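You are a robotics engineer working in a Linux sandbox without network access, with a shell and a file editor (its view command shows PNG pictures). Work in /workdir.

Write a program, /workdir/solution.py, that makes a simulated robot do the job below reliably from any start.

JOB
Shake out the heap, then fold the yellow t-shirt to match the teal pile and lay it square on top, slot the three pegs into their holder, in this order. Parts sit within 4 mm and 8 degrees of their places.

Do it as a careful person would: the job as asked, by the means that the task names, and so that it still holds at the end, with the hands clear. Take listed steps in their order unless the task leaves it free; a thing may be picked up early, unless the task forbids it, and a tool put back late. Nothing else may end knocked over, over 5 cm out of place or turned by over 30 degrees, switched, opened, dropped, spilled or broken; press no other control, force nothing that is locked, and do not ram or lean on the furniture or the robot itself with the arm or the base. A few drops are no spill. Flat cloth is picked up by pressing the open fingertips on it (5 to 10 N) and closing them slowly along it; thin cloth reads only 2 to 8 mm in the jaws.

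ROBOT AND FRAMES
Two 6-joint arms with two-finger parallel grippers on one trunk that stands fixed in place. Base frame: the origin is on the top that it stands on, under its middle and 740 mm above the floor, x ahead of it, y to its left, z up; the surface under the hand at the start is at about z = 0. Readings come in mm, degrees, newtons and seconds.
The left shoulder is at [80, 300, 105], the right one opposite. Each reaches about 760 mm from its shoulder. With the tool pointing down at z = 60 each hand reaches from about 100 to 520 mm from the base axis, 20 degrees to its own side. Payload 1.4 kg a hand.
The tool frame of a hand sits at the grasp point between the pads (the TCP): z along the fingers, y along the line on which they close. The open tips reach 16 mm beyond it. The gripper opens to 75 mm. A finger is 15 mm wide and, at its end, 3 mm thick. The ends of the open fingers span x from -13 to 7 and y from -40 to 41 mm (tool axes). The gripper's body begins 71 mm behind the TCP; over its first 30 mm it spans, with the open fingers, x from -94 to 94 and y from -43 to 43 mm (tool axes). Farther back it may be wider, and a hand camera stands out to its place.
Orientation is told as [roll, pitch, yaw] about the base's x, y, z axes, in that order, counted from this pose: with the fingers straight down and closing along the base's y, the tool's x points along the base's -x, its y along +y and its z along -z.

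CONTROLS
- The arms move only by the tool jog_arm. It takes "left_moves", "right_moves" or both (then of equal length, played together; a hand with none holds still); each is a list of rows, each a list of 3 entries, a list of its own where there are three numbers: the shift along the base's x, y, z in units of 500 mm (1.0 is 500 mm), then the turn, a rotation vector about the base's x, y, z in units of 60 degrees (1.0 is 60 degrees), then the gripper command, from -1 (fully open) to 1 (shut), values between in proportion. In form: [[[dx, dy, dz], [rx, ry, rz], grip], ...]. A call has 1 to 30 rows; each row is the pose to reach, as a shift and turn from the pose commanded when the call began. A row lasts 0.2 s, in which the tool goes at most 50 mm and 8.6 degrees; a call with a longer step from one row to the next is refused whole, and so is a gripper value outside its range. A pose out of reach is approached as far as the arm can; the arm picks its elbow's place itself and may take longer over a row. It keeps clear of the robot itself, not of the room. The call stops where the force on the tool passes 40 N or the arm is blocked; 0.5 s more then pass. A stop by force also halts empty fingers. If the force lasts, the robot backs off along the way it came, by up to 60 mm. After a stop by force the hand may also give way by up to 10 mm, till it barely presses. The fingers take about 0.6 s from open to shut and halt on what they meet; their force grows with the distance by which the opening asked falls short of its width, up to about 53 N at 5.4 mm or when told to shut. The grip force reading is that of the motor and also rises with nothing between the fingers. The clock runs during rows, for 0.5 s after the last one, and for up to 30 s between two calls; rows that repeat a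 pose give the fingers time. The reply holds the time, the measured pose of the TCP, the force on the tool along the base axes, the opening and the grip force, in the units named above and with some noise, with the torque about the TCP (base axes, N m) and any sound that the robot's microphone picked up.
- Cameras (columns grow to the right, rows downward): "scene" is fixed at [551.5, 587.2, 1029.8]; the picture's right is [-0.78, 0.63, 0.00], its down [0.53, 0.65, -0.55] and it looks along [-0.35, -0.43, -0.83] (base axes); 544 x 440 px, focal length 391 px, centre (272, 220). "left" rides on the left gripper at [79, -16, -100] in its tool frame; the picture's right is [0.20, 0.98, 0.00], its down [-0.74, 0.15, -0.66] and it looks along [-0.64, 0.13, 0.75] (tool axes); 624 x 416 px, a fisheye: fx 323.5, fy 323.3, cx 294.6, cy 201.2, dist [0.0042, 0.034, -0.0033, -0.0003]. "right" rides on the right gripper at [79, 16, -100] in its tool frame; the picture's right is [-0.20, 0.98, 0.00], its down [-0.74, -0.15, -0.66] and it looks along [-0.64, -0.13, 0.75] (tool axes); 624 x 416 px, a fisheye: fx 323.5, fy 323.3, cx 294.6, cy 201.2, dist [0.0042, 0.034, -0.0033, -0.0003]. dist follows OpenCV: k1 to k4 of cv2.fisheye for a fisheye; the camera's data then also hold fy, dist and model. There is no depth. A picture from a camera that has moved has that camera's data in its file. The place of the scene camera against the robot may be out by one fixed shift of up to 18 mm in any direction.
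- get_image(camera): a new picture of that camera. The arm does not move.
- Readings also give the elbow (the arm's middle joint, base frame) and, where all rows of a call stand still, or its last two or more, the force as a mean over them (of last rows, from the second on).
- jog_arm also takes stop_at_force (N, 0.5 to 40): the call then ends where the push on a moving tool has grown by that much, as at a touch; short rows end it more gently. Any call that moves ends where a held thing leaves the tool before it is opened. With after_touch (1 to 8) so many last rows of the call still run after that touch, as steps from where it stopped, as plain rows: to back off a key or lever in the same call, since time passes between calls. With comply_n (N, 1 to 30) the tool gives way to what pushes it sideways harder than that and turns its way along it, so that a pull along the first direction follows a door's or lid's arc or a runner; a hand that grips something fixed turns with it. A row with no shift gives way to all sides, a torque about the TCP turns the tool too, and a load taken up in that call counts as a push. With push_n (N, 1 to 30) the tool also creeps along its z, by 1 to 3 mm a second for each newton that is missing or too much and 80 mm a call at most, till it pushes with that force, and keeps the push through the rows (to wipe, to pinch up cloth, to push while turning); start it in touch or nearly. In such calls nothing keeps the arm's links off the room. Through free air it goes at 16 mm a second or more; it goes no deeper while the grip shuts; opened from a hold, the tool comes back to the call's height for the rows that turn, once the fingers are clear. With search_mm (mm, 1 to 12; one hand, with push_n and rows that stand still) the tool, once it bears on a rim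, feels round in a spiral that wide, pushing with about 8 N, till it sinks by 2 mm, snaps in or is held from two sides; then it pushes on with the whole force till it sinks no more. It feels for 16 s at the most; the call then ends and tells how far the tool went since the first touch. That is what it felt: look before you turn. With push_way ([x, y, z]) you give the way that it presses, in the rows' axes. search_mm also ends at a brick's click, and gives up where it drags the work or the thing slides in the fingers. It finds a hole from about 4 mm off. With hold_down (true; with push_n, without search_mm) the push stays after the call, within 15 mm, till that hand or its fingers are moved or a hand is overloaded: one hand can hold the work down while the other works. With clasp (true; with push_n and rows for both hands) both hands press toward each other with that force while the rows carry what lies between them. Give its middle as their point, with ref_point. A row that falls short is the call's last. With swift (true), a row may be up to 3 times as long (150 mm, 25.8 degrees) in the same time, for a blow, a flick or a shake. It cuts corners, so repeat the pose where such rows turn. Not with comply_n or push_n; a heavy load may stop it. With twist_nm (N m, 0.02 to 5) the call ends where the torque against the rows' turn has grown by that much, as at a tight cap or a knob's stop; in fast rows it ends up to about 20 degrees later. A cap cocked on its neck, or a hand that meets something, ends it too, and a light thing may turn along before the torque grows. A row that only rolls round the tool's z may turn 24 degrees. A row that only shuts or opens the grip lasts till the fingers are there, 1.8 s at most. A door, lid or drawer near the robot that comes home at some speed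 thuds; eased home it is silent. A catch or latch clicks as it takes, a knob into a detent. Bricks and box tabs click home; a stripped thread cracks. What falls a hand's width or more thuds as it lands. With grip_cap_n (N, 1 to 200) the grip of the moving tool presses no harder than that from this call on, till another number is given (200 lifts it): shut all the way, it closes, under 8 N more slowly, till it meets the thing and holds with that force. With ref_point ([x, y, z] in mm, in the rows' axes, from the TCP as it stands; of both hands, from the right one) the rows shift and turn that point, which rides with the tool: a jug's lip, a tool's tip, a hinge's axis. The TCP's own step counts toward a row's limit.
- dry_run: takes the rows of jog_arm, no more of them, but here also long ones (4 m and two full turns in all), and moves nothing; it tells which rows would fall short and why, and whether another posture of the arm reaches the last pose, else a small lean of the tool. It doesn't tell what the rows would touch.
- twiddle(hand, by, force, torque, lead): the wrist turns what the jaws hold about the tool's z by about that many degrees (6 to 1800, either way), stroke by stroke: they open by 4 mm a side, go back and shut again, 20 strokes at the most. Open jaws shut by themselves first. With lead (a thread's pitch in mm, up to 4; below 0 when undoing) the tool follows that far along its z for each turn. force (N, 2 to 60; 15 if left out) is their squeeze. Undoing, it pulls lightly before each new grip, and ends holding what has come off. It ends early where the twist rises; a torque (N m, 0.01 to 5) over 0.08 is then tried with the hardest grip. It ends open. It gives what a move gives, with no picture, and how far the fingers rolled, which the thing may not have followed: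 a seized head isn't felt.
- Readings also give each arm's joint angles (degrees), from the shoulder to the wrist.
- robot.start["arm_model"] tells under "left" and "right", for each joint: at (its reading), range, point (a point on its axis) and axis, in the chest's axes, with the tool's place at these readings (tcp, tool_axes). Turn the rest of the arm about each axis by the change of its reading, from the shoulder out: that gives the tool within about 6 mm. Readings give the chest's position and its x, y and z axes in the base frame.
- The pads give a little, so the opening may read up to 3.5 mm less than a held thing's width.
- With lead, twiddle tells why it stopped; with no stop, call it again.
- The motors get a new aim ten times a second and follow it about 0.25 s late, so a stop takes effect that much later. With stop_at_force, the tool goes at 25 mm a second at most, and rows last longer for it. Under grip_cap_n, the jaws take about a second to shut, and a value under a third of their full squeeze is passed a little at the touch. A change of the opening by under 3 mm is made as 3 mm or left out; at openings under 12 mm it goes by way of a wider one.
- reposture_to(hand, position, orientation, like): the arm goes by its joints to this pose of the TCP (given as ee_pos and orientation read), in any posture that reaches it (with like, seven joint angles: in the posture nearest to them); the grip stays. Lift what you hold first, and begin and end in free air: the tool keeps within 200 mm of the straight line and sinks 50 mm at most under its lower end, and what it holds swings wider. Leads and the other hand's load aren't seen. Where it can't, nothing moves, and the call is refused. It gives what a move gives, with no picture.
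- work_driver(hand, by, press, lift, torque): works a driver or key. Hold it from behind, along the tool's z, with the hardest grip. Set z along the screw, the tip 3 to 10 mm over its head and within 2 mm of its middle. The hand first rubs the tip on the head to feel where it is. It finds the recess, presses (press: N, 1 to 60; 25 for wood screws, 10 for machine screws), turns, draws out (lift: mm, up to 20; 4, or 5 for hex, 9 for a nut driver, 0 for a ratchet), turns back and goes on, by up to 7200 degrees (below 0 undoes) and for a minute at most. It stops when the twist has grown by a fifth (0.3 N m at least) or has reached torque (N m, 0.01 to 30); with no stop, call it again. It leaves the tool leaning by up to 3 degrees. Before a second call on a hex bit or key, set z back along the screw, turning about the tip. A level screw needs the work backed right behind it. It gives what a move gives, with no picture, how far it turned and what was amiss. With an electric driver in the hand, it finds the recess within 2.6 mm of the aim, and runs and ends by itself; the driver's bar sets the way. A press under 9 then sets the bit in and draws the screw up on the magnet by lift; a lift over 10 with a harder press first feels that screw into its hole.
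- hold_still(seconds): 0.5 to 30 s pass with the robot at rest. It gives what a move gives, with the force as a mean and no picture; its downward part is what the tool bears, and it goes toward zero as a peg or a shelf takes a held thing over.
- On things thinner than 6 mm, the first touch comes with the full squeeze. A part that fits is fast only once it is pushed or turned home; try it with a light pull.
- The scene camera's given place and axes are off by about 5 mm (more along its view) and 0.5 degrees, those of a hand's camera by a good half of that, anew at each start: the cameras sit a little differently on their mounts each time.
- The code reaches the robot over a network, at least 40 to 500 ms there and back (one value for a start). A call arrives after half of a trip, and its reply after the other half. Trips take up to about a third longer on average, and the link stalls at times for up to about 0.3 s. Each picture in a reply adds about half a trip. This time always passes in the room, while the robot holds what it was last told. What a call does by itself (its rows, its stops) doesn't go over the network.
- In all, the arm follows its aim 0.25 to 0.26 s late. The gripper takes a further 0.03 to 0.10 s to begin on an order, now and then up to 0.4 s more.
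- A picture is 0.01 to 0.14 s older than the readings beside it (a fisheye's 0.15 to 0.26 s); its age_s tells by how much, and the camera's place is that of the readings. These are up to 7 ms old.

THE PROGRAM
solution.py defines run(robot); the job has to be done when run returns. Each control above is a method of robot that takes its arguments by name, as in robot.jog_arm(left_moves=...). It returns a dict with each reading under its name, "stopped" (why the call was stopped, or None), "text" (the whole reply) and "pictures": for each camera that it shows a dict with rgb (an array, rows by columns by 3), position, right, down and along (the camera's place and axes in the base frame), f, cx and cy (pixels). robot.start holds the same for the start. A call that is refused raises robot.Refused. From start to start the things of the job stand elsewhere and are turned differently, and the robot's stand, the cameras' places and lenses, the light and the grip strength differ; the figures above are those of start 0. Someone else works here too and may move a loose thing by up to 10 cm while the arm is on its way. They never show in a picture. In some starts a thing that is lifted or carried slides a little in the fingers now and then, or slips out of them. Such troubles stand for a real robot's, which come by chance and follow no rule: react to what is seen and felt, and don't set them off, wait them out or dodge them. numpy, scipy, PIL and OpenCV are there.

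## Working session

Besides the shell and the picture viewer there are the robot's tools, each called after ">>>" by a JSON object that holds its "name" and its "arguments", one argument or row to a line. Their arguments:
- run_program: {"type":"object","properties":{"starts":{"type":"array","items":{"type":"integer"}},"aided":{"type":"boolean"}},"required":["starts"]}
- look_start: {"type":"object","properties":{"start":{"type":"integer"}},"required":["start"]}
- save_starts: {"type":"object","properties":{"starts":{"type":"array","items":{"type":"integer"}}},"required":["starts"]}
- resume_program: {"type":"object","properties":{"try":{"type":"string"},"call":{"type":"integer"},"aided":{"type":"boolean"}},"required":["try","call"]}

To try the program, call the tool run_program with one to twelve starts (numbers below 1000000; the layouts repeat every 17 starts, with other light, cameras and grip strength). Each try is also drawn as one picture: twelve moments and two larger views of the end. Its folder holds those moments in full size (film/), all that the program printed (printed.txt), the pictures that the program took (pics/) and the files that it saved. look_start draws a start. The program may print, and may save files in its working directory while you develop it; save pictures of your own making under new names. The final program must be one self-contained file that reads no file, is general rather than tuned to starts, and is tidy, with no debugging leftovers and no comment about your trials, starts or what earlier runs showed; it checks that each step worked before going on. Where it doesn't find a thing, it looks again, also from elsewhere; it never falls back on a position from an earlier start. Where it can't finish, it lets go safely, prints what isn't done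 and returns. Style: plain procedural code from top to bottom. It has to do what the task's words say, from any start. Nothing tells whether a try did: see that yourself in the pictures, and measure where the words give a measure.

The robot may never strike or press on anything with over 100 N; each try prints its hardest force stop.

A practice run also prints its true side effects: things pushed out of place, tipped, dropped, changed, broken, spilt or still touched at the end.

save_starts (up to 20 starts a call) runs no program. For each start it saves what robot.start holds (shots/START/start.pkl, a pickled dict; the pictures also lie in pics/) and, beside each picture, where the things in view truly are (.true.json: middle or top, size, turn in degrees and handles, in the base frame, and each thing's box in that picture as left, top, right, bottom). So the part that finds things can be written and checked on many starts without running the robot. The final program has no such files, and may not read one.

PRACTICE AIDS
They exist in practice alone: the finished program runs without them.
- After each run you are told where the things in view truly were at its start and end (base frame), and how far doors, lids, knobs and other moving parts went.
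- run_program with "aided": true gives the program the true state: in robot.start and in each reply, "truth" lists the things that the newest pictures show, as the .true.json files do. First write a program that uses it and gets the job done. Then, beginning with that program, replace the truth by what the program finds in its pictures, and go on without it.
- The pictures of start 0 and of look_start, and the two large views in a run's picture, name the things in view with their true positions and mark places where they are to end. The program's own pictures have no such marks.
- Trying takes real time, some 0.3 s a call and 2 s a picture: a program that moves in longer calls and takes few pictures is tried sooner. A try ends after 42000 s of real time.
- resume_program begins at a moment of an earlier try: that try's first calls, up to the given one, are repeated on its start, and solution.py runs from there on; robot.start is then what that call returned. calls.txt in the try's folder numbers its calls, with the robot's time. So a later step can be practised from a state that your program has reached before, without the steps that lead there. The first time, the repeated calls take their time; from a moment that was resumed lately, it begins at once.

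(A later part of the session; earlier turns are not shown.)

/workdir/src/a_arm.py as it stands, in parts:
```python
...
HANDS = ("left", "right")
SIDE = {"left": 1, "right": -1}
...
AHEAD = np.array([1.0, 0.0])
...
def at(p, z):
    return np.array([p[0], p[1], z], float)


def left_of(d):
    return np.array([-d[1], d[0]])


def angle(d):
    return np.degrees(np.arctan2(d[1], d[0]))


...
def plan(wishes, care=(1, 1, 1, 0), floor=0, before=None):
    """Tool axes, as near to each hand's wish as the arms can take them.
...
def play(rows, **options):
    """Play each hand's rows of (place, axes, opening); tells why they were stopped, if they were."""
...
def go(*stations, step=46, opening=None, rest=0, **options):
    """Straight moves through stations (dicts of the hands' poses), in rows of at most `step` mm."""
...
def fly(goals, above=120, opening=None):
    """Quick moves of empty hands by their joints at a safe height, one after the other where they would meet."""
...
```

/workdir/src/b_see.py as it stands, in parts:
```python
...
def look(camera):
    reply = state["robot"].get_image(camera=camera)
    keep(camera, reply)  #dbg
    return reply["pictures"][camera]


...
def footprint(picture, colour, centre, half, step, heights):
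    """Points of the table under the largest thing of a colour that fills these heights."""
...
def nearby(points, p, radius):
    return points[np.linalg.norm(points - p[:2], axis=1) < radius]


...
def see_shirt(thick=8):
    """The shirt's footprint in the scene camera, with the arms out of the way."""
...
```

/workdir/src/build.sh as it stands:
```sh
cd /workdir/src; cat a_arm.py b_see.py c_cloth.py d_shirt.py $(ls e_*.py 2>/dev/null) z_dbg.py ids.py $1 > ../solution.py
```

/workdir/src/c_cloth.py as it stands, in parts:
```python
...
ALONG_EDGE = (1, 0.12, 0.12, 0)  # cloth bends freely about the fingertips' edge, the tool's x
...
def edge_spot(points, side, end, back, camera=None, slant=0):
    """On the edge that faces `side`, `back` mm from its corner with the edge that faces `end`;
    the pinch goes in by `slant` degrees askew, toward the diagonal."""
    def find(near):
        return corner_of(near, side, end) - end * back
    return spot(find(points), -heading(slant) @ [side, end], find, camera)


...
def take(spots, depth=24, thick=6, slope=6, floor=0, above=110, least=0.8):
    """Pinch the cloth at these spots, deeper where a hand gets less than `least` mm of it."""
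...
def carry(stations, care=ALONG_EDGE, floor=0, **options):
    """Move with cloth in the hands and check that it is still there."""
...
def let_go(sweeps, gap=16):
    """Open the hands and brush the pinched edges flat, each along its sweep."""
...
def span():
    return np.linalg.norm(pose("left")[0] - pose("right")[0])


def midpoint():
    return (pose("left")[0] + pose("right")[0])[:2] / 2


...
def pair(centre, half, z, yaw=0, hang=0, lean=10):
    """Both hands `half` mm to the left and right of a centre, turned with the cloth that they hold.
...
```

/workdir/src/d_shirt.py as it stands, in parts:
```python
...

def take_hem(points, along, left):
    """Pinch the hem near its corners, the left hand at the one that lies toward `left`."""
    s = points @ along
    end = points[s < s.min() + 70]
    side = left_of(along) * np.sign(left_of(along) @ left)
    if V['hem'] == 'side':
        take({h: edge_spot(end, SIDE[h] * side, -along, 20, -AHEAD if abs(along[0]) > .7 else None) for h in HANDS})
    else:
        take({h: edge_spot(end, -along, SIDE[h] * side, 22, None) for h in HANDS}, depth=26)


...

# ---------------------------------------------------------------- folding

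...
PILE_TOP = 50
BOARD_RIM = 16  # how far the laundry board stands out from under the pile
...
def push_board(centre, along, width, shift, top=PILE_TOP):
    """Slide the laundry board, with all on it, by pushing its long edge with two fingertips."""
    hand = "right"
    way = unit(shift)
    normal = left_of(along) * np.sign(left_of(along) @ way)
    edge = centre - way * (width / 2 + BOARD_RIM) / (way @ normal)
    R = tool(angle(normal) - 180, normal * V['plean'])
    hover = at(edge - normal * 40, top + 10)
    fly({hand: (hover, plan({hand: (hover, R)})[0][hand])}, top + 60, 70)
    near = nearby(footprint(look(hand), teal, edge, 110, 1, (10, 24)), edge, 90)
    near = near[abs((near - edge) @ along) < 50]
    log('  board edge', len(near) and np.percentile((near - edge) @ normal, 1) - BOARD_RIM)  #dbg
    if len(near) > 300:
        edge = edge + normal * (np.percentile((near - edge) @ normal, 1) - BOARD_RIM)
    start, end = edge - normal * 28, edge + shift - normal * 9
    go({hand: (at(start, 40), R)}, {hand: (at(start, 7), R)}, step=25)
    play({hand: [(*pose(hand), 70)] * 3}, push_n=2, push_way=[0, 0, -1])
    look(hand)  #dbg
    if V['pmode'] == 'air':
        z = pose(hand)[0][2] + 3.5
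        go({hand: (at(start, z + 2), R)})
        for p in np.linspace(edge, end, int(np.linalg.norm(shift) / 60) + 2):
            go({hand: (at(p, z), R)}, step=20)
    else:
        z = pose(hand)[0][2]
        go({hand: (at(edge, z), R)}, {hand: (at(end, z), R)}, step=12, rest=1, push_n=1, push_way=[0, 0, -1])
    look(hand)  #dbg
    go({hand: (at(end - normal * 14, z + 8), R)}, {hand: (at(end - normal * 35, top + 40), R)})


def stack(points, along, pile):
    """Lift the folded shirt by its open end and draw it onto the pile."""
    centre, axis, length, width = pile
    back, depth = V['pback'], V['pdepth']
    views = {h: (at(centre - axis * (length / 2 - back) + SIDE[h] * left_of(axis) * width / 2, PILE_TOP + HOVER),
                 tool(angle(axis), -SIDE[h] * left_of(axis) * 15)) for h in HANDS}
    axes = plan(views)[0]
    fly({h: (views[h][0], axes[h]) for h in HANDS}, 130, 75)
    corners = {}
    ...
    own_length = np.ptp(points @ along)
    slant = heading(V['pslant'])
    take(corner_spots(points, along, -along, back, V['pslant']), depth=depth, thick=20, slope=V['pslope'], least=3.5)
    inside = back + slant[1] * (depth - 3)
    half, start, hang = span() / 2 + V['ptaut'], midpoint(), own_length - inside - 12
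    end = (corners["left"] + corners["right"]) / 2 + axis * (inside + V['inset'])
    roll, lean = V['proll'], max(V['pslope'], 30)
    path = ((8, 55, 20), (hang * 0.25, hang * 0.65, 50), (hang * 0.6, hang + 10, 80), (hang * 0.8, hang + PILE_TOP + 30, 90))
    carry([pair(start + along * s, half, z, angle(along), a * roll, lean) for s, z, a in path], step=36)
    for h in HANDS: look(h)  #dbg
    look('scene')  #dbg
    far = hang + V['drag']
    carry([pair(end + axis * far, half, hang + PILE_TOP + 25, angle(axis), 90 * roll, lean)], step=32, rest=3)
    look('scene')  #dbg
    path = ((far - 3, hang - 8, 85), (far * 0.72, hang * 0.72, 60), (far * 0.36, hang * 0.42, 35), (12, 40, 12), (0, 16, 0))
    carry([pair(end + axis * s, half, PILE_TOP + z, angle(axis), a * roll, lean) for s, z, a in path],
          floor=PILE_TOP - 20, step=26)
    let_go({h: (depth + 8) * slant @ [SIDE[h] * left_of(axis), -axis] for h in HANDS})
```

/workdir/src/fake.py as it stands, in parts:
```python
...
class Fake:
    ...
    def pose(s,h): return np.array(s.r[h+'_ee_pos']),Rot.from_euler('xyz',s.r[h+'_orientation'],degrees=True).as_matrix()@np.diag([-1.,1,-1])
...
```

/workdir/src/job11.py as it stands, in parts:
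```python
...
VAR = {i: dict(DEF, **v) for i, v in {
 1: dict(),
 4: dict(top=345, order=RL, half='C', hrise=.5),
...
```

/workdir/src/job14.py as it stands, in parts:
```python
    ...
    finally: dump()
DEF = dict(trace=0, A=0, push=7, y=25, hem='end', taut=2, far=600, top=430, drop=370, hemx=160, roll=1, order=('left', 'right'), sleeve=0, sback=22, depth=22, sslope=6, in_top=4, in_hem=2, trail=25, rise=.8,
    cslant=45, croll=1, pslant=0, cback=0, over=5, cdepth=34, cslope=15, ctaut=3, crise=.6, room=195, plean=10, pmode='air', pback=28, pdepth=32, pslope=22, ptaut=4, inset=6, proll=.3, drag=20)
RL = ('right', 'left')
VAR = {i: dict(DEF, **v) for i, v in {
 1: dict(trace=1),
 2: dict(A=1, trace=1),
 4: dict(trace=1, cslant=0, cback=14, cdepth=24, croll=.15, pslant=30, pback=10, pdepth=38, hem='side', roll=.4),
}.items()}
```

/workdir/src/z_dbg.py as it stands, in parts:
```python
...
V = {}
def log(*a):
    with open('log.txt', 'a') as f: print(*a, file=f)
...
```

View /tmp/a.jpg

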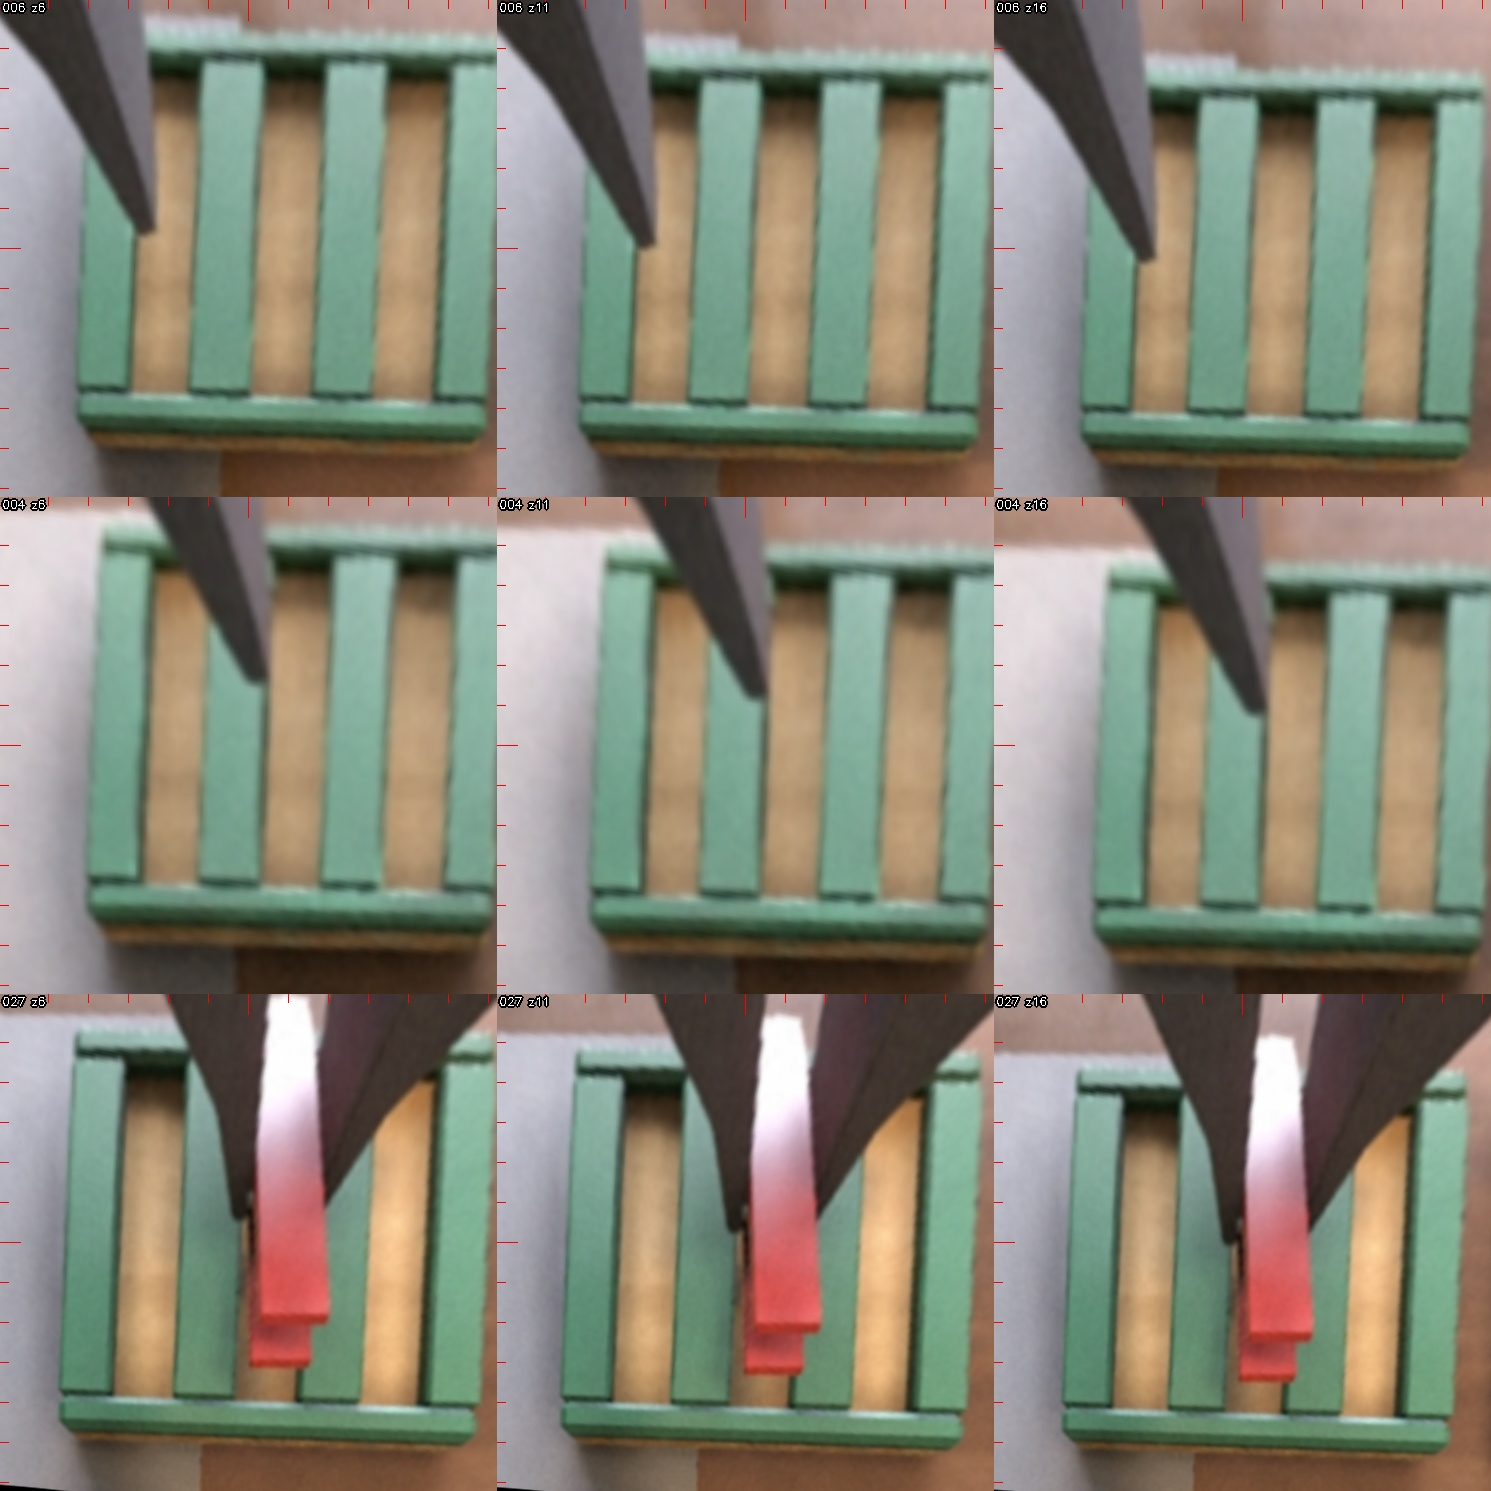

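```bash
cd /workdir/src; python3 - <<'E'
s=open('d_shirt.py').read()
s=s.replace('''    edge = centre - way * (width / 2 + BOARD_RIM) / (way @ normal)
''','''    edge = centre - way * (width / 2 + BOARD_RIM) / (way @ normal)
    edge += along * np.clip(310 - edge[0], 0, 24)
''')
s=s.replace('''    carry([pair(start + along * s, half, z, angle(along), a * roll, lean) for s, z, a in path], step=36)''','''    care = V['pcare']
    carry([pair(start + along * s, half, z, angle(along), a * roll, lean) for s, z, a in path], care, step=36)''')
s=s.replace("90 * roll, lean)], step=32, rest=3)","90 * roll, lean)], care, step=32, rest=3)")
s=s.replace("          floor=PILE_TOP - 20, step=26)","          care, floor=PILE_TOP - 20, step=26)")
open('d_shirt.py','w').write(s)
s=open('job14.py').read()
a=s.index('DEF = ')
s=s[:a]+'''DEF = dict(trace=0, A=0, push=7, y=25, hem='end', taut=2, far=600, top=430, drop=370, hemx=160, roll=1, order=('left', 'right'), sleeve=0, sback=22, depth=22, sslope=6, in_top=4, in_hem=2, trail=25, rise=.8,
    cslant=30, croll=1, cback=4, over=5, cdepth=30, cslope=15, ctaut=3, crise=.6, room=195, plean=10, pmode='air', pslant=0, pback=26, pdepth=32, pslope=22, ptaut=4, inset=6, proll=.2, drag=20, pcare=(.6, .4, .3, 0))
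RL = ('right', 'left')
SIDEC = dict(cslant=0, cback=14, cdepth=24)
DIAG = dict(pslant=28, pback=8, pdepth=40)
VAR = {i: dict(DEF, **v) for i, v in {
 1: dict(trace=1),
 4: dict(SIDEC, croll=.15, hem='side', roll=.4, pmode='push', **DIAG),
 8: dict(croll=.7, order=RL, rise=.55, pslope=35, pdepth=36, crise=.8),
 13: dict(cslant=45, cback=0, cdepth=34, rise=1, sback=45, pslope=12, pmode='push', **DIAG),
 15: dict(croll=.3, top=460, drop=390, rise=.55, sback=45, pdepth=42, pback=30, over=15),
 16: dict(SIDEC, croll=.4, hem='side', roll=.4, order=RL, crise=.9, pslope=45, pdepth=30, trail=45),
 18: dict(far=560, drop=340, trail=0, crise=.45, cslope=25, proll=.6, pmode='push', **DIAG),
 21: dict(order=RL, sleeve=.4, depth=28, cslope=8, crise=.9, over=-5, pslope=12, pdepth=40, plean=3),
 25: dict(hem='side', roll=.2, sback=70, rise=.7, croll=.7, cdepth=38, pslope=35, proll=0, **DIAG),
 2: dict(A=1, trace=1, rise=.65, crise=.75),
 3: dict(A=1, hem='side', roll=.4, sback=45, croll=.5, **DIAG),
 5: dict(A=1, order=RL, trail=45, cslant=45, cback=0, cdepth=34, croll=.7, pmode='push'),
}.items()}
'''
open('job14.py','w').write(s)
E
cd ..; sh src/build.sh job14.py; python3 src/fake.py 1 4 8 13 15 16 18 21 25 3 5 2;  grep -E "plan (turn_over|lay_by)" /tmp/fk/log.txt | cut -c10-260
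```

```text
END 1 225.5 cpu 5 bad [(154.4, 'right', [298.0, -637.0, 62.0], [-59.0, 52.0, 46.0, 89.0, 4.0, 25.0]), (215.4, 'right', [300.0, -366.0, 27.0], [1.0, -3.0, 133.0, 49.0, -10.0, -95.0])] gap [(57.6, 23, 117, 61), (73.8, 68, 46, 59), (77.7, 70, 47, 8), (131.6, 18, 109, 61)]
END 4 206.3 cpu 5 bad [(193.0, 'right', [298.0, -342.0, 23.0], [7.0, -2.0, 133.0, 49.0, -10.0, -88.0])] gap [(122.0, 27, 58, 65)]
END 8 218.9 cpu 5 bad [] gap [(55.6, 24, 101, 60), (91.1, 64, 48, 58)]
END 13 222.7 cpu 5 bad [(156.0, 'right', [297.0, -638.0, 60.0], [-60.0, 52.0, 47.0, 88.0, 6.0, 31.0])] gap [(57.0, 24, 117, 61)]
END 15 218.5 cpu 5 bad [(149.8, 'right', [309.0, -638.0, 43.0], [-59.0, 56.0, 44.0, 89.0, 5.0, 32.0])] gap [(55.8, 17, 94, 60)]
END 16 212.1 cpu 5 bad [(202.0, 'right', [296.0, -326.0, 27.0], [11.0, -3.0, 133.0, 51.0, -10.0, -85.0])] gap [(88.5, 69, 47, 59), (92.2, 70, 48, 8), (123.2, 20, 58, 61)]
END 18 211.5 cpu 5 bad [(146.2, 'right', [296.0, -637.0, 61.0], [-59.0, 52.0, 46.0, 89.0, 4.0, 25.0]), (197.6, 'right', [297.0, -369.0, 23.0], [1.0, -3.0, 134.0, 48.0, -10.0, -96.0])] gap [(53.8, 22, 112, 61), (69.2, 75, 47, 58), (124.6, 21, 96, 30)]
END 21 213.1 cpu 5 bad [] gap [(54.2, 27, 102, 60), (122.6, 25, 108, 41)]
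END 25 226.1 cpu 5 bad [] gap []
END 3 249.4 cpu 6 bad [(179.9, 'right', [302.0, -639.0, 43.0], [-59.0, 55.0, 45.0, 89.0, 5.0, 29.0])] gap []
END 5 248.1 cpu 6 bad [(86.5, 'right', [185.0, -129.0, 19.0], [25.0, -26.0, 158.0, 25.0, 48.0, -53.0]), (93.2, 'right', [184.0, -129.0, 18.0], [25.0, -20.0, 154.0, 28.0, 48.0, -49.0]), (94.9, 'right', [184.0, -129.0, 20.0], [25.0, -21.0, 154.0, 28.0, 48.0, -49.0]), (96.0, 'right', [167.0, -128.0, 27.0], [38.0, -1.0, 132.0, 54.0, 35.0, -49.0])] gap [(86.5, 190, 188, -15), (126.3, 65, 46, 59), (130.2, 60, 46, 8)]
END 2 263.5 cpu 6 bad [(89.1, 'right', [186.0, -130.0, 20.0], [25.0, -31.0, 161.0, 22.0, 48.0, -52.0]), (95.8, 'right', [183.0, -129.0, 18.0], [25.0, -20.0, 154.0, 27.0, 48.0, -44.0]), (97.7, 'right', [183.0, -129.0, 20.0], [25.0, -20.0, 154.0, 28.0, 48.0, -44.0]), (98.8, 'right', [167.0, -128.0, 28.0], [38.0, -1.0, 132.0, 53.0, 34.0, -44.0]), (191.4, 'right', [304.0, -662.0, 23.0], [-61.0, 65.0, 30.0, 93.0, 5.0, 29.0]), (192.7, 'right', [304.0, -662.0, 23.0], [-61.0, 65.0, 30.0, 93.0, 5.0, 29.0]), (194.4, 'right', [304.0, -662.0, 29.0], [-61.0, 66.0, 28.0, 95.0, 5.0, 29.0]), (195.3, 'right', [304.0, -648.0, 28.0], [-60.0, 58.0, 42.0, 88.0, 5.0, 30.0])] gap [(89.1, 197, 186, -13), (168.6, 13, 105, 44)]
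turn_over.take_hem.take 0.01 l p[238 164   3] q[-50   2 129  50   8  38] x[-0.   1.   0.1] z[ 0.1  0.1 -1. ] s10 ex0 r p[ 238 -110    3] q[ 51  -2 131  40   2 -39] x[ 0.  -1.  -0.2] z[ 0.1  0.2 -1. ] s10 ex0
turn_over.carry.planned 0.01 l p[271 161  62] q[-46  -2 118  60   9  43] x[-0.   1.   0.1] z[ 0.2  0.1 -1. ] s0 ex0 r p[ 271 -112   62] q[ 49  -4 120  51  -3 -42] x[ 0.  -1.  -0.1] z[ 0.2  0.1 -1. ] s0 ex3
turn_over.carry.planned 0.02 l p[276 161 120] q[-45  -7 110  68   8  46] x[ 0.  1. -0.] z[ 0.2 -0.  -1. ] s0 ex1 r p[ 276 -112  120] q[ 54  -6 110  61 -12 -38] x[ 0.  -1.  -0.1] z[ 0.3  0.1 -0.9] s0 ex5
turn_over.carry.planned 0.02 l p[293 161 167] q[-43  -6  98  76   9  48] x[ 0.  1. -0.] z[ 0.3 -0.  -1. ] s0 ex1 r p[ 293 -112  167] q[ 52  -3  97  70 -14 -40] x[ 0.  -1.  -0.1] z[ 0.3  0.1 -0.9] s0 ex3
turn_over.carry.planned 0.03 l p[309 161 213] q[-42  -3  86  83  11  50] x[ 0.  1. -0.] z[ 0.3 -0.  -1. ] s0 ex1 r p[ 309 -112  213] q[ 50   2  82  80 -15 -42] x[ 0. -1. -0.] z[ 0.4  0.  -0.9] s0 ex3
turn_over.carry.planned 0.06 l p[326 161 260] q[-43  -4  79  83  16  51] x[ 0.   1.  -0.1] z[ 0.5 -0.1 -0.9] s0 ex3 r p[ 326 -112  260] q[ 51   2  73  83 -20 -45] x[ 0. -1. -0.] z[ 0.5  0.1 -0.9] s0 ex4
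turn_over.carry.planned 0.12 l p[344 161 310] q[-45  -4  70  83  23  54] x[ 0.  1. -0.] z[ 0.6 -0.1 -0.8] s0 ex3 r p[ 344 -112  310] q[ 52   3  64  83 -25 -48] x[ 0.1 -1.  -0.1] z[ 0.6  0.1 -0.8] s0 ex5
turn_over.carry.planned 0.20 l p[362 161 360] q[-45  -1  60  83  28  56] x[ 0.  1. -0.] z[ 0.7 -0.1 -0.7] s0 ex3 r p[ 362 -112  360] q[ 52   5  54  83 -32 -51] x[ 0.1 -1.  -0. ] z[ 0.7  0.1 -0.7] s0 ex5
turn_over.carry.planned 0.31 l p[380 161 410] q[-45   3  48  83  31  63] x[ 0.1  1.  -0. ] z[ 0.8 -0.1 -0.6] s0 ex4 r p[ 380 -112  410] q[ 53   7  48  78 -40 -58] x[ 0.1 -1.  -0. ] z[ 0.8  0.1 -0.5] s0 ex4
turn_over.carry.planned 0.04 l p[354 190 410] q[-47  -4  56  83  38  54] x[-0.1  1.  -0.1] z[ 0.8  0.  -0.6] s0 ex3 r p[399 -71 410] q[ 53   9  48  71 -34 -67] x[ 0.2 -1.   0. ] z[ 0.8  0.2 -0.5] s0 ex1
turn_over.carry.planned 0.17 l p[328 219 410] q[-50 -10  64  83  47  44] x[-0.2  1.  -0.1] z[ 0.9  0.1 -0.5] s0 ex8 r p[419 -29 410] q[ 52  11  49  63 -26 -76] x[ 0.4 -0.9  0. ] z[ 0.8  0.3 -0.5] s0 ex1
turn_over.carry.planned 0.43 l p[302 248 410] q[-54 -18  73  83  57  36] x[-0.3  0.9 -0.2] z[ 0.9  0.2 -0.4] s0 ex17 r p[438  12 410] q[ 50  14  48  55 -17 -82] x[ 0.5 -0.9  0. ] z[ 0.8  0.5 -0.4] s0 ex1
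turn_over.carry.planned 0.69 l p[269 258 380] q[-56 -28  81  83  50  25] x[-0.3  0.9 -0.4] z[ 0.9  0.1 -0.5] s0 ex36 r p[456  72 380] q[ 49  20  48  49  -4 -89] x[ 0.7 -0.7  0. ] z[ 0.6  0.6 -0.5] s0 ex1
turn_over.carry.planned 0.99 l p[237 268 350] q[-45 -36  84  83  32  12] x[-0.4  0.6 -0.7] z[ 0.8 -0.1 -0.6] s0 ex49 r p[473 132 350] q[ 47  27  48  41   9 -98] x[ 0.9 -0.5  0.1] z[ 0.5  0.8 -0.4] s0 ex4
turn_over.carry.planned 0.79 l p[226 226 303] q[-34 -34  88  83  11  -5] x[-0.6  0.3 -0.7] z[ 0.7 -0.2 -0.7] s0 ex44 r p[474 127 303] q[  45   30   48   48   17 -104] x[ 0.9 -0.4  0. ] z[ 0.4  0.8 -0.6] s0 ex3
turn_over.carry.planned 0.44 l p[215 184 257] q[-29 -28  94  83  -5 -16] x[-0.9  0.2 -0.5] z[ 0.4 -0.3 -0.9] s0 ex29 r p[475 123 257] q[  43   33   48   53   20 -113] x[ 1.  -0.3  0.1] z[ 0.3  0.7 -0.7] s0 ex5
turn_over.carry.planned 0.22 l p[204 142 210] q[-32 -18  98  83 -12 -29] x[-1.   0.1 -0.2] z[ 0.1 -0.3 -0.9] s0 ex9 r p[476 118 210] q[  41   36   50   55   24 -113] x[ 1.  -0.3 -0. ] z[ 0.2  0.7 -0.7] s0 ex11
turn_over.carry.planned 0.17 l p[202 105 167] q[-44  -5  96  83  -4 -42] x[-1.  0. -0.] z[ 0.  -0.1 -1. ] s0 ex2 r p[474  89 167] q[  41   37   52   60   17 -113] x[ 0.9 -0.3 -0. ] z[ 0.2  0.5 -0.8] s0 ex17
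turn_over.carry.planned 0.19 l p[200  67 123] q[-54   8  92  83   3 -52] x[-1.  0. -0.] z[ 0.   0.1 -1. ] s0 ex0 r p[473  59 123] q[  39   36   59   60   18 -113] x[ 0.9 -0.4 -0.1] z[ 0.1  0.5 -0.9] s0 ex22
turn_over.carry.planned 0.24 l p[199  30  80] q[-60  20  88  80   6 -60] x[-1.  0. -0.] z[ 0.   0.2 -1. ] s0 ex1 r p[471  30  80] q[  39   33   72   53   12 -113] x[ 0.9 -0.4 -0. ] z[ 0.2  0.4 -0.9] s0 ex25
turn_over.carry.planned 0.29 l p[199   5  45] q[-62  29  85  78   6 -63] x[-1. -0.  0.] z[-0.   0.2 -1. ] s0 ex0 r p[471   5  45] q[  35   32   83   45   17 -113] x[ 0.9 -0.5 -0.1] z[ 0.1  0.4 -0.9] s0 ex29
turn_over.carry.planned 0.33 l p[199 -20  10] q[-64  35  83  74   7 -64] x[-1.  0. -0.] z[ 0.   0.2 -1. ] s0 ex1 r p[471 -20  10] q[  32   30   94   34   17 -113] x[ 0.9 -0.5 -0.1] z[ 0.1  0.4 -0.9] s0 ex30
turn_over.let_go.planned 0.01 l p[199 -46  16] q[-65  37  77  75   5 -65] x[-1. -0. -0.] z[ 0.   0.2 -1. ] s0 ex1 r p[471 -46  18] q[  30   27   96   36   17 -113] x[ 0.8 -0.5 -0.1] z[ 0.1  0.4 -0.9] s0 ex3
turn_over.let_go.planned 0.03 l p[199 -54  67] q[-66  35  68  83   6 -66] x[-1.  0. -0.] z[ 0.   0.1 -1. ] s0 ex2 r p[471 -54  69] q[  29   22   92   44   17 -113] x[ 0.8 -0.5 -0.1] z[ 0.2  0.4 -0.9] s0 ex4
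turn_over.take_hem.take 0.12 l p[474 -46   3] q[-47  50  62  46  30 -41] x[-0.8  0.  -0.6] z[ 0.6  0.1 -0.8] s0 ex0 r p[196 -46   3] q[  68    0  130   45    2 -112] x[ 1. -0. -0.] z[ 0.   0.1 -1. ] s0 ex0
turn_over.carry.planned 0.05 l p[473 -15  62] q[-39  42  59  56  13 -35] x[-0.9  0.  -0.4] z[ 0.4 -0.1 -0.9] s0 ex8 r p[197 -14  62] q[  69   -1  117   55    3 -111] x[1. 0. 0.] z[ 0.   0.2 -1. ] s0 ex0
turn_over.carry.planned 0.17 l p[473 -10 120] q[-32  42  48  66  -7 -39] x[-1.  -0.1 -0.2] z[ 0.3 -0.3 -0.9] s0 ex16 r p[197 -10 120] q[  69   -5  109   63    4 -111] x[1. 0. 0.] z[ 0.   0.2 -1. ] s0 ex1
turn_over.carry.planned 0.17 l p[472  12 167] q[-26  37  48  69 -18 -39] x[-1.  -0.2 -0.2] z[ 0.2 -0.5 -0.9] s0 ex13 r p[198  -4 167] q[  69   -5   99   72    5 -113] x[1. 0. 0.] z[ 0.   0.3 -1. ] s0 ex2
turn_over.carry.planned 0.21 l p[472  33 213] q[-21  33  48  70 -25 -40] x[-1.  -0.3 -0.1] z[ 0.3 -0.6 -0.8] s0 ex11 r p[198   1 213] q[  70   -2   86   81    4 -113] x[1. 0. 0.] z[ 0.   0.3 -1. ] s0 ex5
turn_over.carry.planned 0.28 l p[471  54 260] q[-16  28  48  69 -32 -41] x[-0.9 -0.3 -0.1] z[ 0.3 -0.6 -0.7] s0 ex11 r p[199   7 260] q[  68   -4   79   82    7 -113] x[1. 0. 0.] z[ 0.   0.4 -0.9] s0 ex9
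turn_over.carry.planned 0.47 l p[469  96 310] q[-10  22  48  71 -35 -47] x[-0.9 -0.4 -0.1] z[ 0.4 -0.7 -0.6] s0 ex9 r p[217   5 310] q[  64   -6   71   83    9 -113] x[ 1.  -0.   0.1] z[ 0.1  0.5 -0.8] s0 ex22
turn_over.carry.planned 0.78 l p[467 137 360] q[ -3  17  48  70 -38 -55] x[-0.8 -0.6 -0. ] z[ 0.5 -0.7 -0.6] s0 ex7 r p[236   3 360] q[  55   -5   63   83   21 -113] x[ 1.  -0.1 -0. ] z[ 0.   0.7 -0.7] s0 ex34
turn_over.carry.planned 1.12 l p[466 179 410] q[  3  12  48  66 -40 -62] x[-0.7 -0.7 -0. ] z[ 0.7 -0.6 -0.5] s0 ex6 r p[254   1 410] q[  43   -9   66   72   39 -113] x[ 1.  -0.  -0.1] z[ 0.   0.9 -0.5] s0 ex43
turn_over.carry.planned 1.69 l p[444 178 417] q[ -1   6  48  72 -27 -73] x[-0.5 -0.8  0. ] z[ 0.7 -0.5 -0.5] s0 ex1 r p[303 -32 417] q[  25  -14   81   56   60 -113] x[ 1.  -0.  -0.1] z[ 0.   1.  -0.3] s0 ex59
turn_over.carry.planned 2.34 l p[422 178 423] q[ -6   2  48  76 -14 -84] x[-0.4 -0.9  0.1] z[ 0.7 -0.3 -0.6] s0 ex5 r p[351 -65 423] q[  12  -12   89   40   76 -113] x[ 1. -0. -0.] z[ 0.   1.  -0.1] s0 ex74
turn_over.carry.planned 3.12 l p[400 178 430] q[-15  -1  48  81   3 -99] x[-0.1 -1.   0.1] z[ 0.8 -0.2 -0.6] s0 ex9 r p[400 -98 430] q[   4   -6   88   29   83 -113] x[ 1. -0.  0.] z[ 0.  1. -0.] s0 ex92
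lay_by_hem.carry.planned 0.36 l p[402 178 368] q[ -14   -1   56   83    2 -100] x[-0.1 -1.   0.1] z[ 0.6 -0.1 -0.8] s0 ex0 r p[402 -98 368] q[   7  -16  109   16   68 -113] x[ 1.  -0.2  0.1] z[ 0.2  1.  -0.1] s0 ex28
lay_by_hem.carry.planned 0.80 l p[404 179 306] q[ -14    1   65   83    1 -101] x[-0.1 -1.   0.1] z[ 0.5 -0.1 -0.9] s0 ex1 r p[404 -99 306] q[   6  -14  125   -5   74 -113] x[ 1.  -0.2  0.1] z[ 0.2  1.  -0.1] s0 ex43
lay_by_hem.carry.planned 1.40 l p[406 179 244] q[ -14    5   72   83    2 -102] x[-0. -1.  0.] z[ 0.3 -0.1 -0.9] s0 ex1 r p[406 -99 244] q[   5   -9  136  -24   76 -113] x[ 1.  -0.1  0.2] z[ 0.1  1.  -0.1] s0 ex61
lay_by_hem.carry.planned 2.11 l p[408 180 182] q[ -13   12   76   83    0 -102] x[-0. -1.  0.] z[ 0.2 -0.  -1. ] s0 ex1 r p[ 408 -100  182] q[   4    5  142  -43   83 -113] x[ 1.  -0.1  0.2] z[ 0.1  1.  -0. ] s0 ex75
lay_by_hem.carry.planned 2.84 l p[410 180 120] q[ -13   21   78   83    0 -103] x[-0. -1. -0.] z[-0.  0. -1.] s0 ex0 r p[ 410 -100  120] q[   4   18  145  -59   83 -113] x[ 1.  -0.   0.1] z[ 0.  1. -0.] s0 ex93
lay_by_hem.carry.planned 2.80 l p[430 180 167] q[ -13   18   72   83    1 -102] x[-0. -1.  0.] z[ 0.1 -0.  -1. ] s0 ex1 r p[ 430 -100  167] q[   4   20  140  -74   83 -113] x[ 0.9 -0.1  0.5] z[0.1 1.  0. ] s0 ex93
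lay_by_hem.carry.planned 2.83 l p[450 180 213] q[ -13   16   64   83    3 -102] x[-0. -1.  0.] z[ 0.3 -0.  -1. ] s0 ex1 r p[ 450 -100  213] q[   3   16  132  -65   83 -112] x[ 0.9 -0.1  0.5] z[0.1 1.  0. ] s0 ex93
lay_by_hem.carry.planned 2.85 l p[470 180 260] q[ -13   16   56   83    4 -103] x[ 0. -1.  0.] z[ 0.4 -0.  -0.9] s0 ex2 r p[ 470 -100  260] q[   3   17  124  -68   83 -111] x[ 0.8 -0.1  0.6] z[0.1 1.  0. ] s0 ex94
lay_by_hem.carry.planned 2.89 l p[503 180 303] q[ -12   18   49   78    4 -101] x[-0.  -1.   0.1] z[ 0.6 -0.  -0.8] s0 ex3 r p[ 503 -100  303] q[   3   20  111  -63   83 -113] x[ 0.7 -0.1  0.7] z[0.1 1.  0. ] s0 ex95
lay_by_hem.carry.planned 2.97 l p[537 180 347] q[ -12   17   48   67    6 -101] x[-0.  -1.   0.1] z[ 0.7 -0.  -0.7] s0 ex4 r p[ 537 -100  347] q[   3   25   95  -56   83 -111] x[ 0.7 -0.1  0.7] z[0.1 1.  0.1] s0 ex94
lay_by_hem.carry.planned 3.06 l p[570 180 390] q[-13  17  48  55  12 -98] x[ 0. -1.  0.] z[ 0.9  0.  -0.5] s0 ex2 r p[ 570 -100  390] q[   3   30   77  -43   83 -112] x[ 0.7 -0.1  0.7] z[0.1 1.  0.1] s0 ex95
lay_by_hem.carry.planned 3.16 l p[600 180 430] q[-12  19  48  42   9 -98] x[-0.  -1.   0.1] z[ 0.9 -0.  -0.3] s0 ex5 r p[ 600 -100  430] q[   3   39   54  -31   82 -112] x[ 0.6 -0.1  0.8] z[0.1 1.  0.1] s0 ex95
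lay_by_hem.carry.planned 0.39 l p[600 180 418] q[-12  19  48  44  10 -98] x[ 0.  -1.   0.1] z[ 0.9 -0.  -0.4] s0 ex0 r p[ 600 -100  418] q[   4   34   69  -42   74 -112] x[ 0.6 -0.2  0.8] z[0.2 1.  0.1] s0 ex26
lay_by_hem.carry.planned 0.82 l p[600 180 406] q[-12  19  49  45  10 -98] x[ 0.  -1.   0.1] z[ 0.9 -0.  -0.4] s0 ex1 r p[ 600 -100  406] q[   3   41   61  -48   81 -113] x[ 0.5 -0.1  0.8] z[0.1 1.  0.1] s0 ex39
lay_by_hem.carry.planned 1.43 l p[600 180 394] q[-12  20  48  47   9 -99] x[ 0.  -1.   0.1] z[ 0.9 -0.  -0.4] s0 ex3 r p[ 600 -100  394] q[   2   44   60  -53   83 -111] x[ 0.5 -0.1  0.9] z[0.1 1.  0.1] s0 ex57
lay_by_hem.carry.planned 2.20 l p[600 180 382] q[-12  21  48  49  10 -98] x[ 0. -1.  0.] z[ 0.9 -0.  -0.5] s0 ex2 r p[ 600 -100  382] q[   2   43   62  -54   83 -113] x[ 0.5 -0.1  0.9] z[0.1 1.  0.1] s0 ex76
lay_by_hem.carry.planned 3.04 l p[600 180 370] q[-11  21  48  50   7 -97] x[-0. -1.  0.] z[ 0.9 -0.  -0.5] s0 ex3 r p[ 600 -100  370] q[   2   43   65  -55   83 -113] x[ 0.5 -0.1  0.9] z[0.1 1.  0.1] s0 ex95
lay_by_hem.carry.planned 3.01 l p[558 178 335] q[ -12   20   48   64    7 -101] x[ 0.  -1.   0.1] z[ 0.8 -0.  -0.7] s0 ex4 r p[ 558 -102  335] q[   2   35   87  -69   83 -113] x[ 0.5 -0.1  0.9] z[0.1 1.  0.1] s0 ex95
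lay_by_hem.carry.planned 2.93 l p[516 176 300] q[ -13   19   48   76    6 -102] x[ 0. -1.  0.] z[ 0.6 -0.  -0.8] s0 ex3 r p[ 516 -104  300] q[   2   30  105  -82   83 -113] x[ 0.5 -0.1  0.9] z[0.1 1.  0.1] s0 ex95
lay_by_hem.carry.planned 2.89 l p[475 174 265] q[ -13   18   53   83    3 -103] x[-0. -1.  0.] z[ 0.4 -0.  -0.9] s0 ex3 r p[ 475 -106  265] q[   2   19  123  -74   83 -113] x[ 0.7 -0.1  0.7] z[0.1 1.  0. ] s0 ex95
lay_by_hem.carry.planned 2.87 l p[433 171 230] q[ -15   12   66   83    3 -103] x[-0. -1.  0.] z[ 0.3 -0.  -0.9] s0 ex2 r p[ 433 -109  230] q[   2   14  136  -79   83 -109] x[ 0.8 -0.1  0.6] z[0.1 1.  0. ] s0 ex95
lay_by_hem.carry.planned 2.85 l p[391 169 195] q[ -15    7   79   83    0 -106] x[ 0.  -1.   0.1] z[ 0.2 -0.  -1. ] s0 ex3 r p[ 391 -111  195] q[   2   10  149  -78   83 -112] x[ 0.9 -0.1  0.5] z[0.1 1.  0. ] s0 ex95
lay_by_hem.carry.planned 2.90 l p[352 168 160] q[ -17    5   89   83   -1 -107] x[-0. -1.  0.] z[ 0.1 -0.  -1. ] s0 ex2 r p[ 352 -112  160] q[   2   -1  158  -60   83 -107] x[ 1.  -0.1  0.2] z[ 0.1  1.  -0. ] s0 ex94
lay_by_hem.carry.planned 2.89 l p[313 166 125] q[ -19    3   98   83   -2 -109] x[ 0. -1.  0.] z[-0.1 -0.  -1. ] s0 ex1 r p[ 313 -114  125] q[   2   -1  168  -65   84 -107] x[ 1.  -0.1  0.1] z[ 0.1  1.  -0. ] s1 ex94
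lay_by_hem.carry.planned 5.37 l p[274 165  90] q[ -20    5  106   83   -5 -110] x[ 0. -1. -0.] z[-0.2  0.  -1. ] s0 ex0 r p[ 274 -115   90] q[   1   13  176  -81   87 -114] x[ 1.  -0.   0.1] z[ 0.  1. -0.] s75 ex92
lay_by_hem.carry.planned 8.87 l p[241 165  61] q[ -21    5  114   81   -7 -110] x[ 0. -1. -0.] z[-0.4  0.  -0.9] s0 ex0 r p[ 241 -115   61] q[   1   31  181  -96   90 -120] x[1.  0.  0.1] z[-0.  1. -0.] s180 ex90
lay_by_hem.carry.planned 22.38 l p[207 165  32] q[ -23    5  123   76   -9 -112] x[ 0. -1. -0.] z[-0.4  0.  -0.9] s0 ex1 r p[ 207 -115   32] q[   3   44  190 -103   82 -123] x[ 1.  -0.1 -0.1] z[ 0.   1.  -0.1] s586 ex94
lay_by_hem.carry.planned 52.01 l p[182 165  10] q[ -24   15  123   77  -11 -109] x[-0. -1. -0.] z[-0.6  0.  -0.8] s0 ex3 r p[ 182 -115   10] q[ 25 -20 154  27  48 -44] x[-0.3 -0.6 -0.7] z[-0.1  0.8 -0.6] s318 ex130
lay_by_hem.let_go.planned 1.12 l p[156 170  19] q[ -28   16  123   82  -11 -109] x[-0.1 -1.  -0.1] z[-0.7  0.1 -0.7] s0 ex5 r p[ 156 -120   16] q[ 41   4 127  59  32 -44] x[-0.2 -1.  -0.2] z[-0.5  0.3 -0.8] s3 ex34
lay_by_hem.let_go.planned 1.10 l p[148 172  70] q[ -32   -5  125   85   -7 -101] x[-0.3 -0.9  0. ] z[-0.4  0.1 -0.9] s7 ex17 r p[ 148 -122   67] q[ 36  -2 124  71  40 -56] x[-0.2 -0.9 -0.4] z[-0.5  0.4 -0.7] s1 ex25
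```

```bash
cd /workdir/src; python3 - <<'E'
s=open('d_shirt.py').read()
a=s.index('def take_hem'); b=s.index('# ---------------------------------------------------------------- folding')
s=s[:a]+'''def take_hem(points, along, left, camera=None):
    """Pinch the hem at its corners, the left hand at the one that lies toward `left`."""
    s = points @ along
    end = points[s < s.min() + 70]
    side = left_of(along) * np.sign(left_of(along) @ left)
    if V['hem'] == 'side':
        take({h: edge_spot(end, SIDE[h] * side, -along, 20, -AHEAD) for h in HANDS})
    elif V['hem'] == 'diag':
        take({h: edge_spot(end, SIDE[h] * side, -along, 0, -AHEAD if camera is None else camera, 45) for h in HANDS}, depth=30)
    else:
        take({h: edge_spot(end, -along, SIDE[h] * side, 22, None) for h in HANDS}, depth=26)


def lay_by_hem(y):
    """Hang the shirt by its hem and draw it flat onto the table, hem toward the robot."""
    half, (x0, y0), far = span() / 2 + V['taut'], midpoint(), V['far']
    path = ((x0 + 10, 120, 40), (x0 + 70, 260, 70), (x0 + 170, 390, 85), (far, V['top'], 90))
    carry([pair((min(x, far), y0), half, z, 0, hang * V['roll']) for x, z, hang in path if z > pose("left")[0][2]], V['hcare'], rest=3)
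    look('scene')  #dbg
    end = V['hemx'] + 21
    path = ((1, V['drop'], 85), (0.8, 300, 75), (0.5, 195, 55), (0.22, 90, 35), (0.06, 32, 15), (0, 10, 0))
    carry([pair((end + (far - end) * share, np.interp(share, [0.3, 1], [y, y0])), half, z, 0, hang * V['roll'], 20)
           for share, z, hang in path], V['hcare'], step=40)
    let_go({h: np.array({'side': (-4.0, 24), 'diag': (-22., 22), 'end': (-26., 5)}[V['hem']]) * [1, SIDE[h]] for h in HANDS})


def turn_over(points, along):
    """Lay the shirt crosswise by its hem and take the hem again with the hands changed."""
    left, care = left_of(AHEAD), (0.6, 0.4, 0.3, 0)
    take_hem(points, along, left, left)
    half, (x0, y0) = span() / 2, midpoint()
    carry([pair((x, y), half, z, yaw, 0, 15) for x, y, z, yaw in
           ((x0 + 10, y0, 120, 0), (x0 + 60, y0, 260, 0), (380, y0, 410, 10), (380, 130, 410, 35), (365, 200, 350, 60),
            (345, 130, 210, 85), (340, 30, 80, 90), (340, -20, 10, 90))], care)
    let_go({h: -22 * (SIDE[h] * AHEAD + left) for h in HANDS})
    take_hem(see_shirt(), left, AHEAD, left)
    half, (x0, y0) = span() / 2, midpoint()
    carry([pair((x, y), half, z, yaw) for x, y, z, yaw in
           ((x0, y0 + 10, 120, -90), (x0, y0 + 50, 260, -70), (380, 70, 400, -35), (440, 40, 420, 0))], care)


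'''+s[b:]
a=s.index("    hover = at(edge - normal * 40"); b=s.index('def stack')
s=s[:a]+'''
    def station(p, z):
        return {hand: (at(p, z), plan({hand: (at(p, z), R)}, (0.2, 1, 0.2, 12), -10)[0][hand])}

    fly(station(edge - normal * 40, top + 10), top + 60, 70)
    near = nearby(footprint(look(hand), teal, edge, 110, 1, (10, 24)), edge, 90)
    near = near[abs((near - edge) @ along) < 50]
    log('  board edge', len(near) and np.percentile((near - edge) @ normal, 1) - BOARD_RIM)  #dbg
    if len(near) > 300:
        edge = edge + normal * (np.percentile((near - edge) @ normal, 1) - BOARD_RIM)
    start, end = edge - normal * 26, edge + shift - normal * 9
    go(station(start, 40), station(start, 7), step=25)
    play({hand: [(*pose(hand), 70)] * 3}, push_n=2, push_way=[0, 0, -1])
    look(hand)  #dbg
    z, track = pose(hand)[0][2], np.linspace(edge, end, int(np.linalg.norm(shift) / 60) + 2)
    if V['pmode'] == 'air':
        z += 3.5
        go(station(start, z + 2))
        for p in track:
            go(station(p, z), step=20)
    else:
        go(*[station(p, z) for p in track], step=12, rest=1, push_n=1, push_way=[0, 0, -1])
    look(hand)  #dbg
    go(station(end - normal * 14, z + 8), station(end - normal * 35, top + 40))


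'''+s[b:]
open('d_shirt.py','w').write(s)
s=open('job14.py').read()
s=s.replace("roll=1, order","roll=1, hcare=ALONG_EDGE, order")
s=s.replace(" 2: dict(A=1, trace=1,"," 2: dict(A=1, trace=0, hem='diag',").replace("3: dict(A=1, hem='side', roll=.4,","3: dict(A=1, hem='diag', roll=.4, hcare=(.6, .4, .3, 0),").replace("5: dict(A=1,","5: dict(A=1, hem='diag', roll=.7,")
s=s.replace(" 1: dict(trace=1),"," 1: dict(),").replace("18: dict(far=560,","18: dict(hem='diag', far=560,").replace("25: dict(hem='side', roll=.2,","25: dict(hem='diag', roll=.3, hcare=(.6, .4, .3, 0),")
open('job14.py','w').write(s)
E
cd ..; sh src/build.sh job14.py; python3 src/fake.py 1 4 8 13 15 16 18 21 25 3 5 2
```

```text
END 1 225.9 cpu 6 bad [] gap [(57.6, 25, 100, 61), (73.8, 68, 46, 59), (77.7, 70, 47, 8), (131.6, 18, 109, 61)]
END 4 206.1 cpu 6 bad [] gap [(122.0, 27, 58, 65)]
END 8 218.9 cpu 6 bad [] gap [(55.6, 27, 111, 61), (91.1, 64, 48, 58)]
END 13 222.5 cpu 6 bad [] gap [(57.0, 24, 110, 61)]
END 15 218.5 cpu 6 bad [] gap [(55.8, 24, 101, 61)]
END 16 212.1 cpu 6 bad [] gap [(88.5, 69, 47, 59), (92.2, 70, 48, 8), (123.2, 20, 58, 61)]
END 18 211.5 cpu 6 bad [] gap [(68.6, 75, 47, 58), (124.0, 21, 96, 30)]
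END 21 213.7 cpu 6 bad [] gap [(54.2, 26, 111, 61), (122.8, 25, 108, 41)]
END 25 225.7 cpu 6 bad [] gap []
END 3 241.3 cpu 7 bad [] gap []
END 5 246.8 cpu 7 bad [] gap [(124.6, 65, 46, 59), (128.5, 60, 46, 8)]
END 2 259.8 cpu 7 bad [] gap [(164.7, 13, 105, 44)]
```

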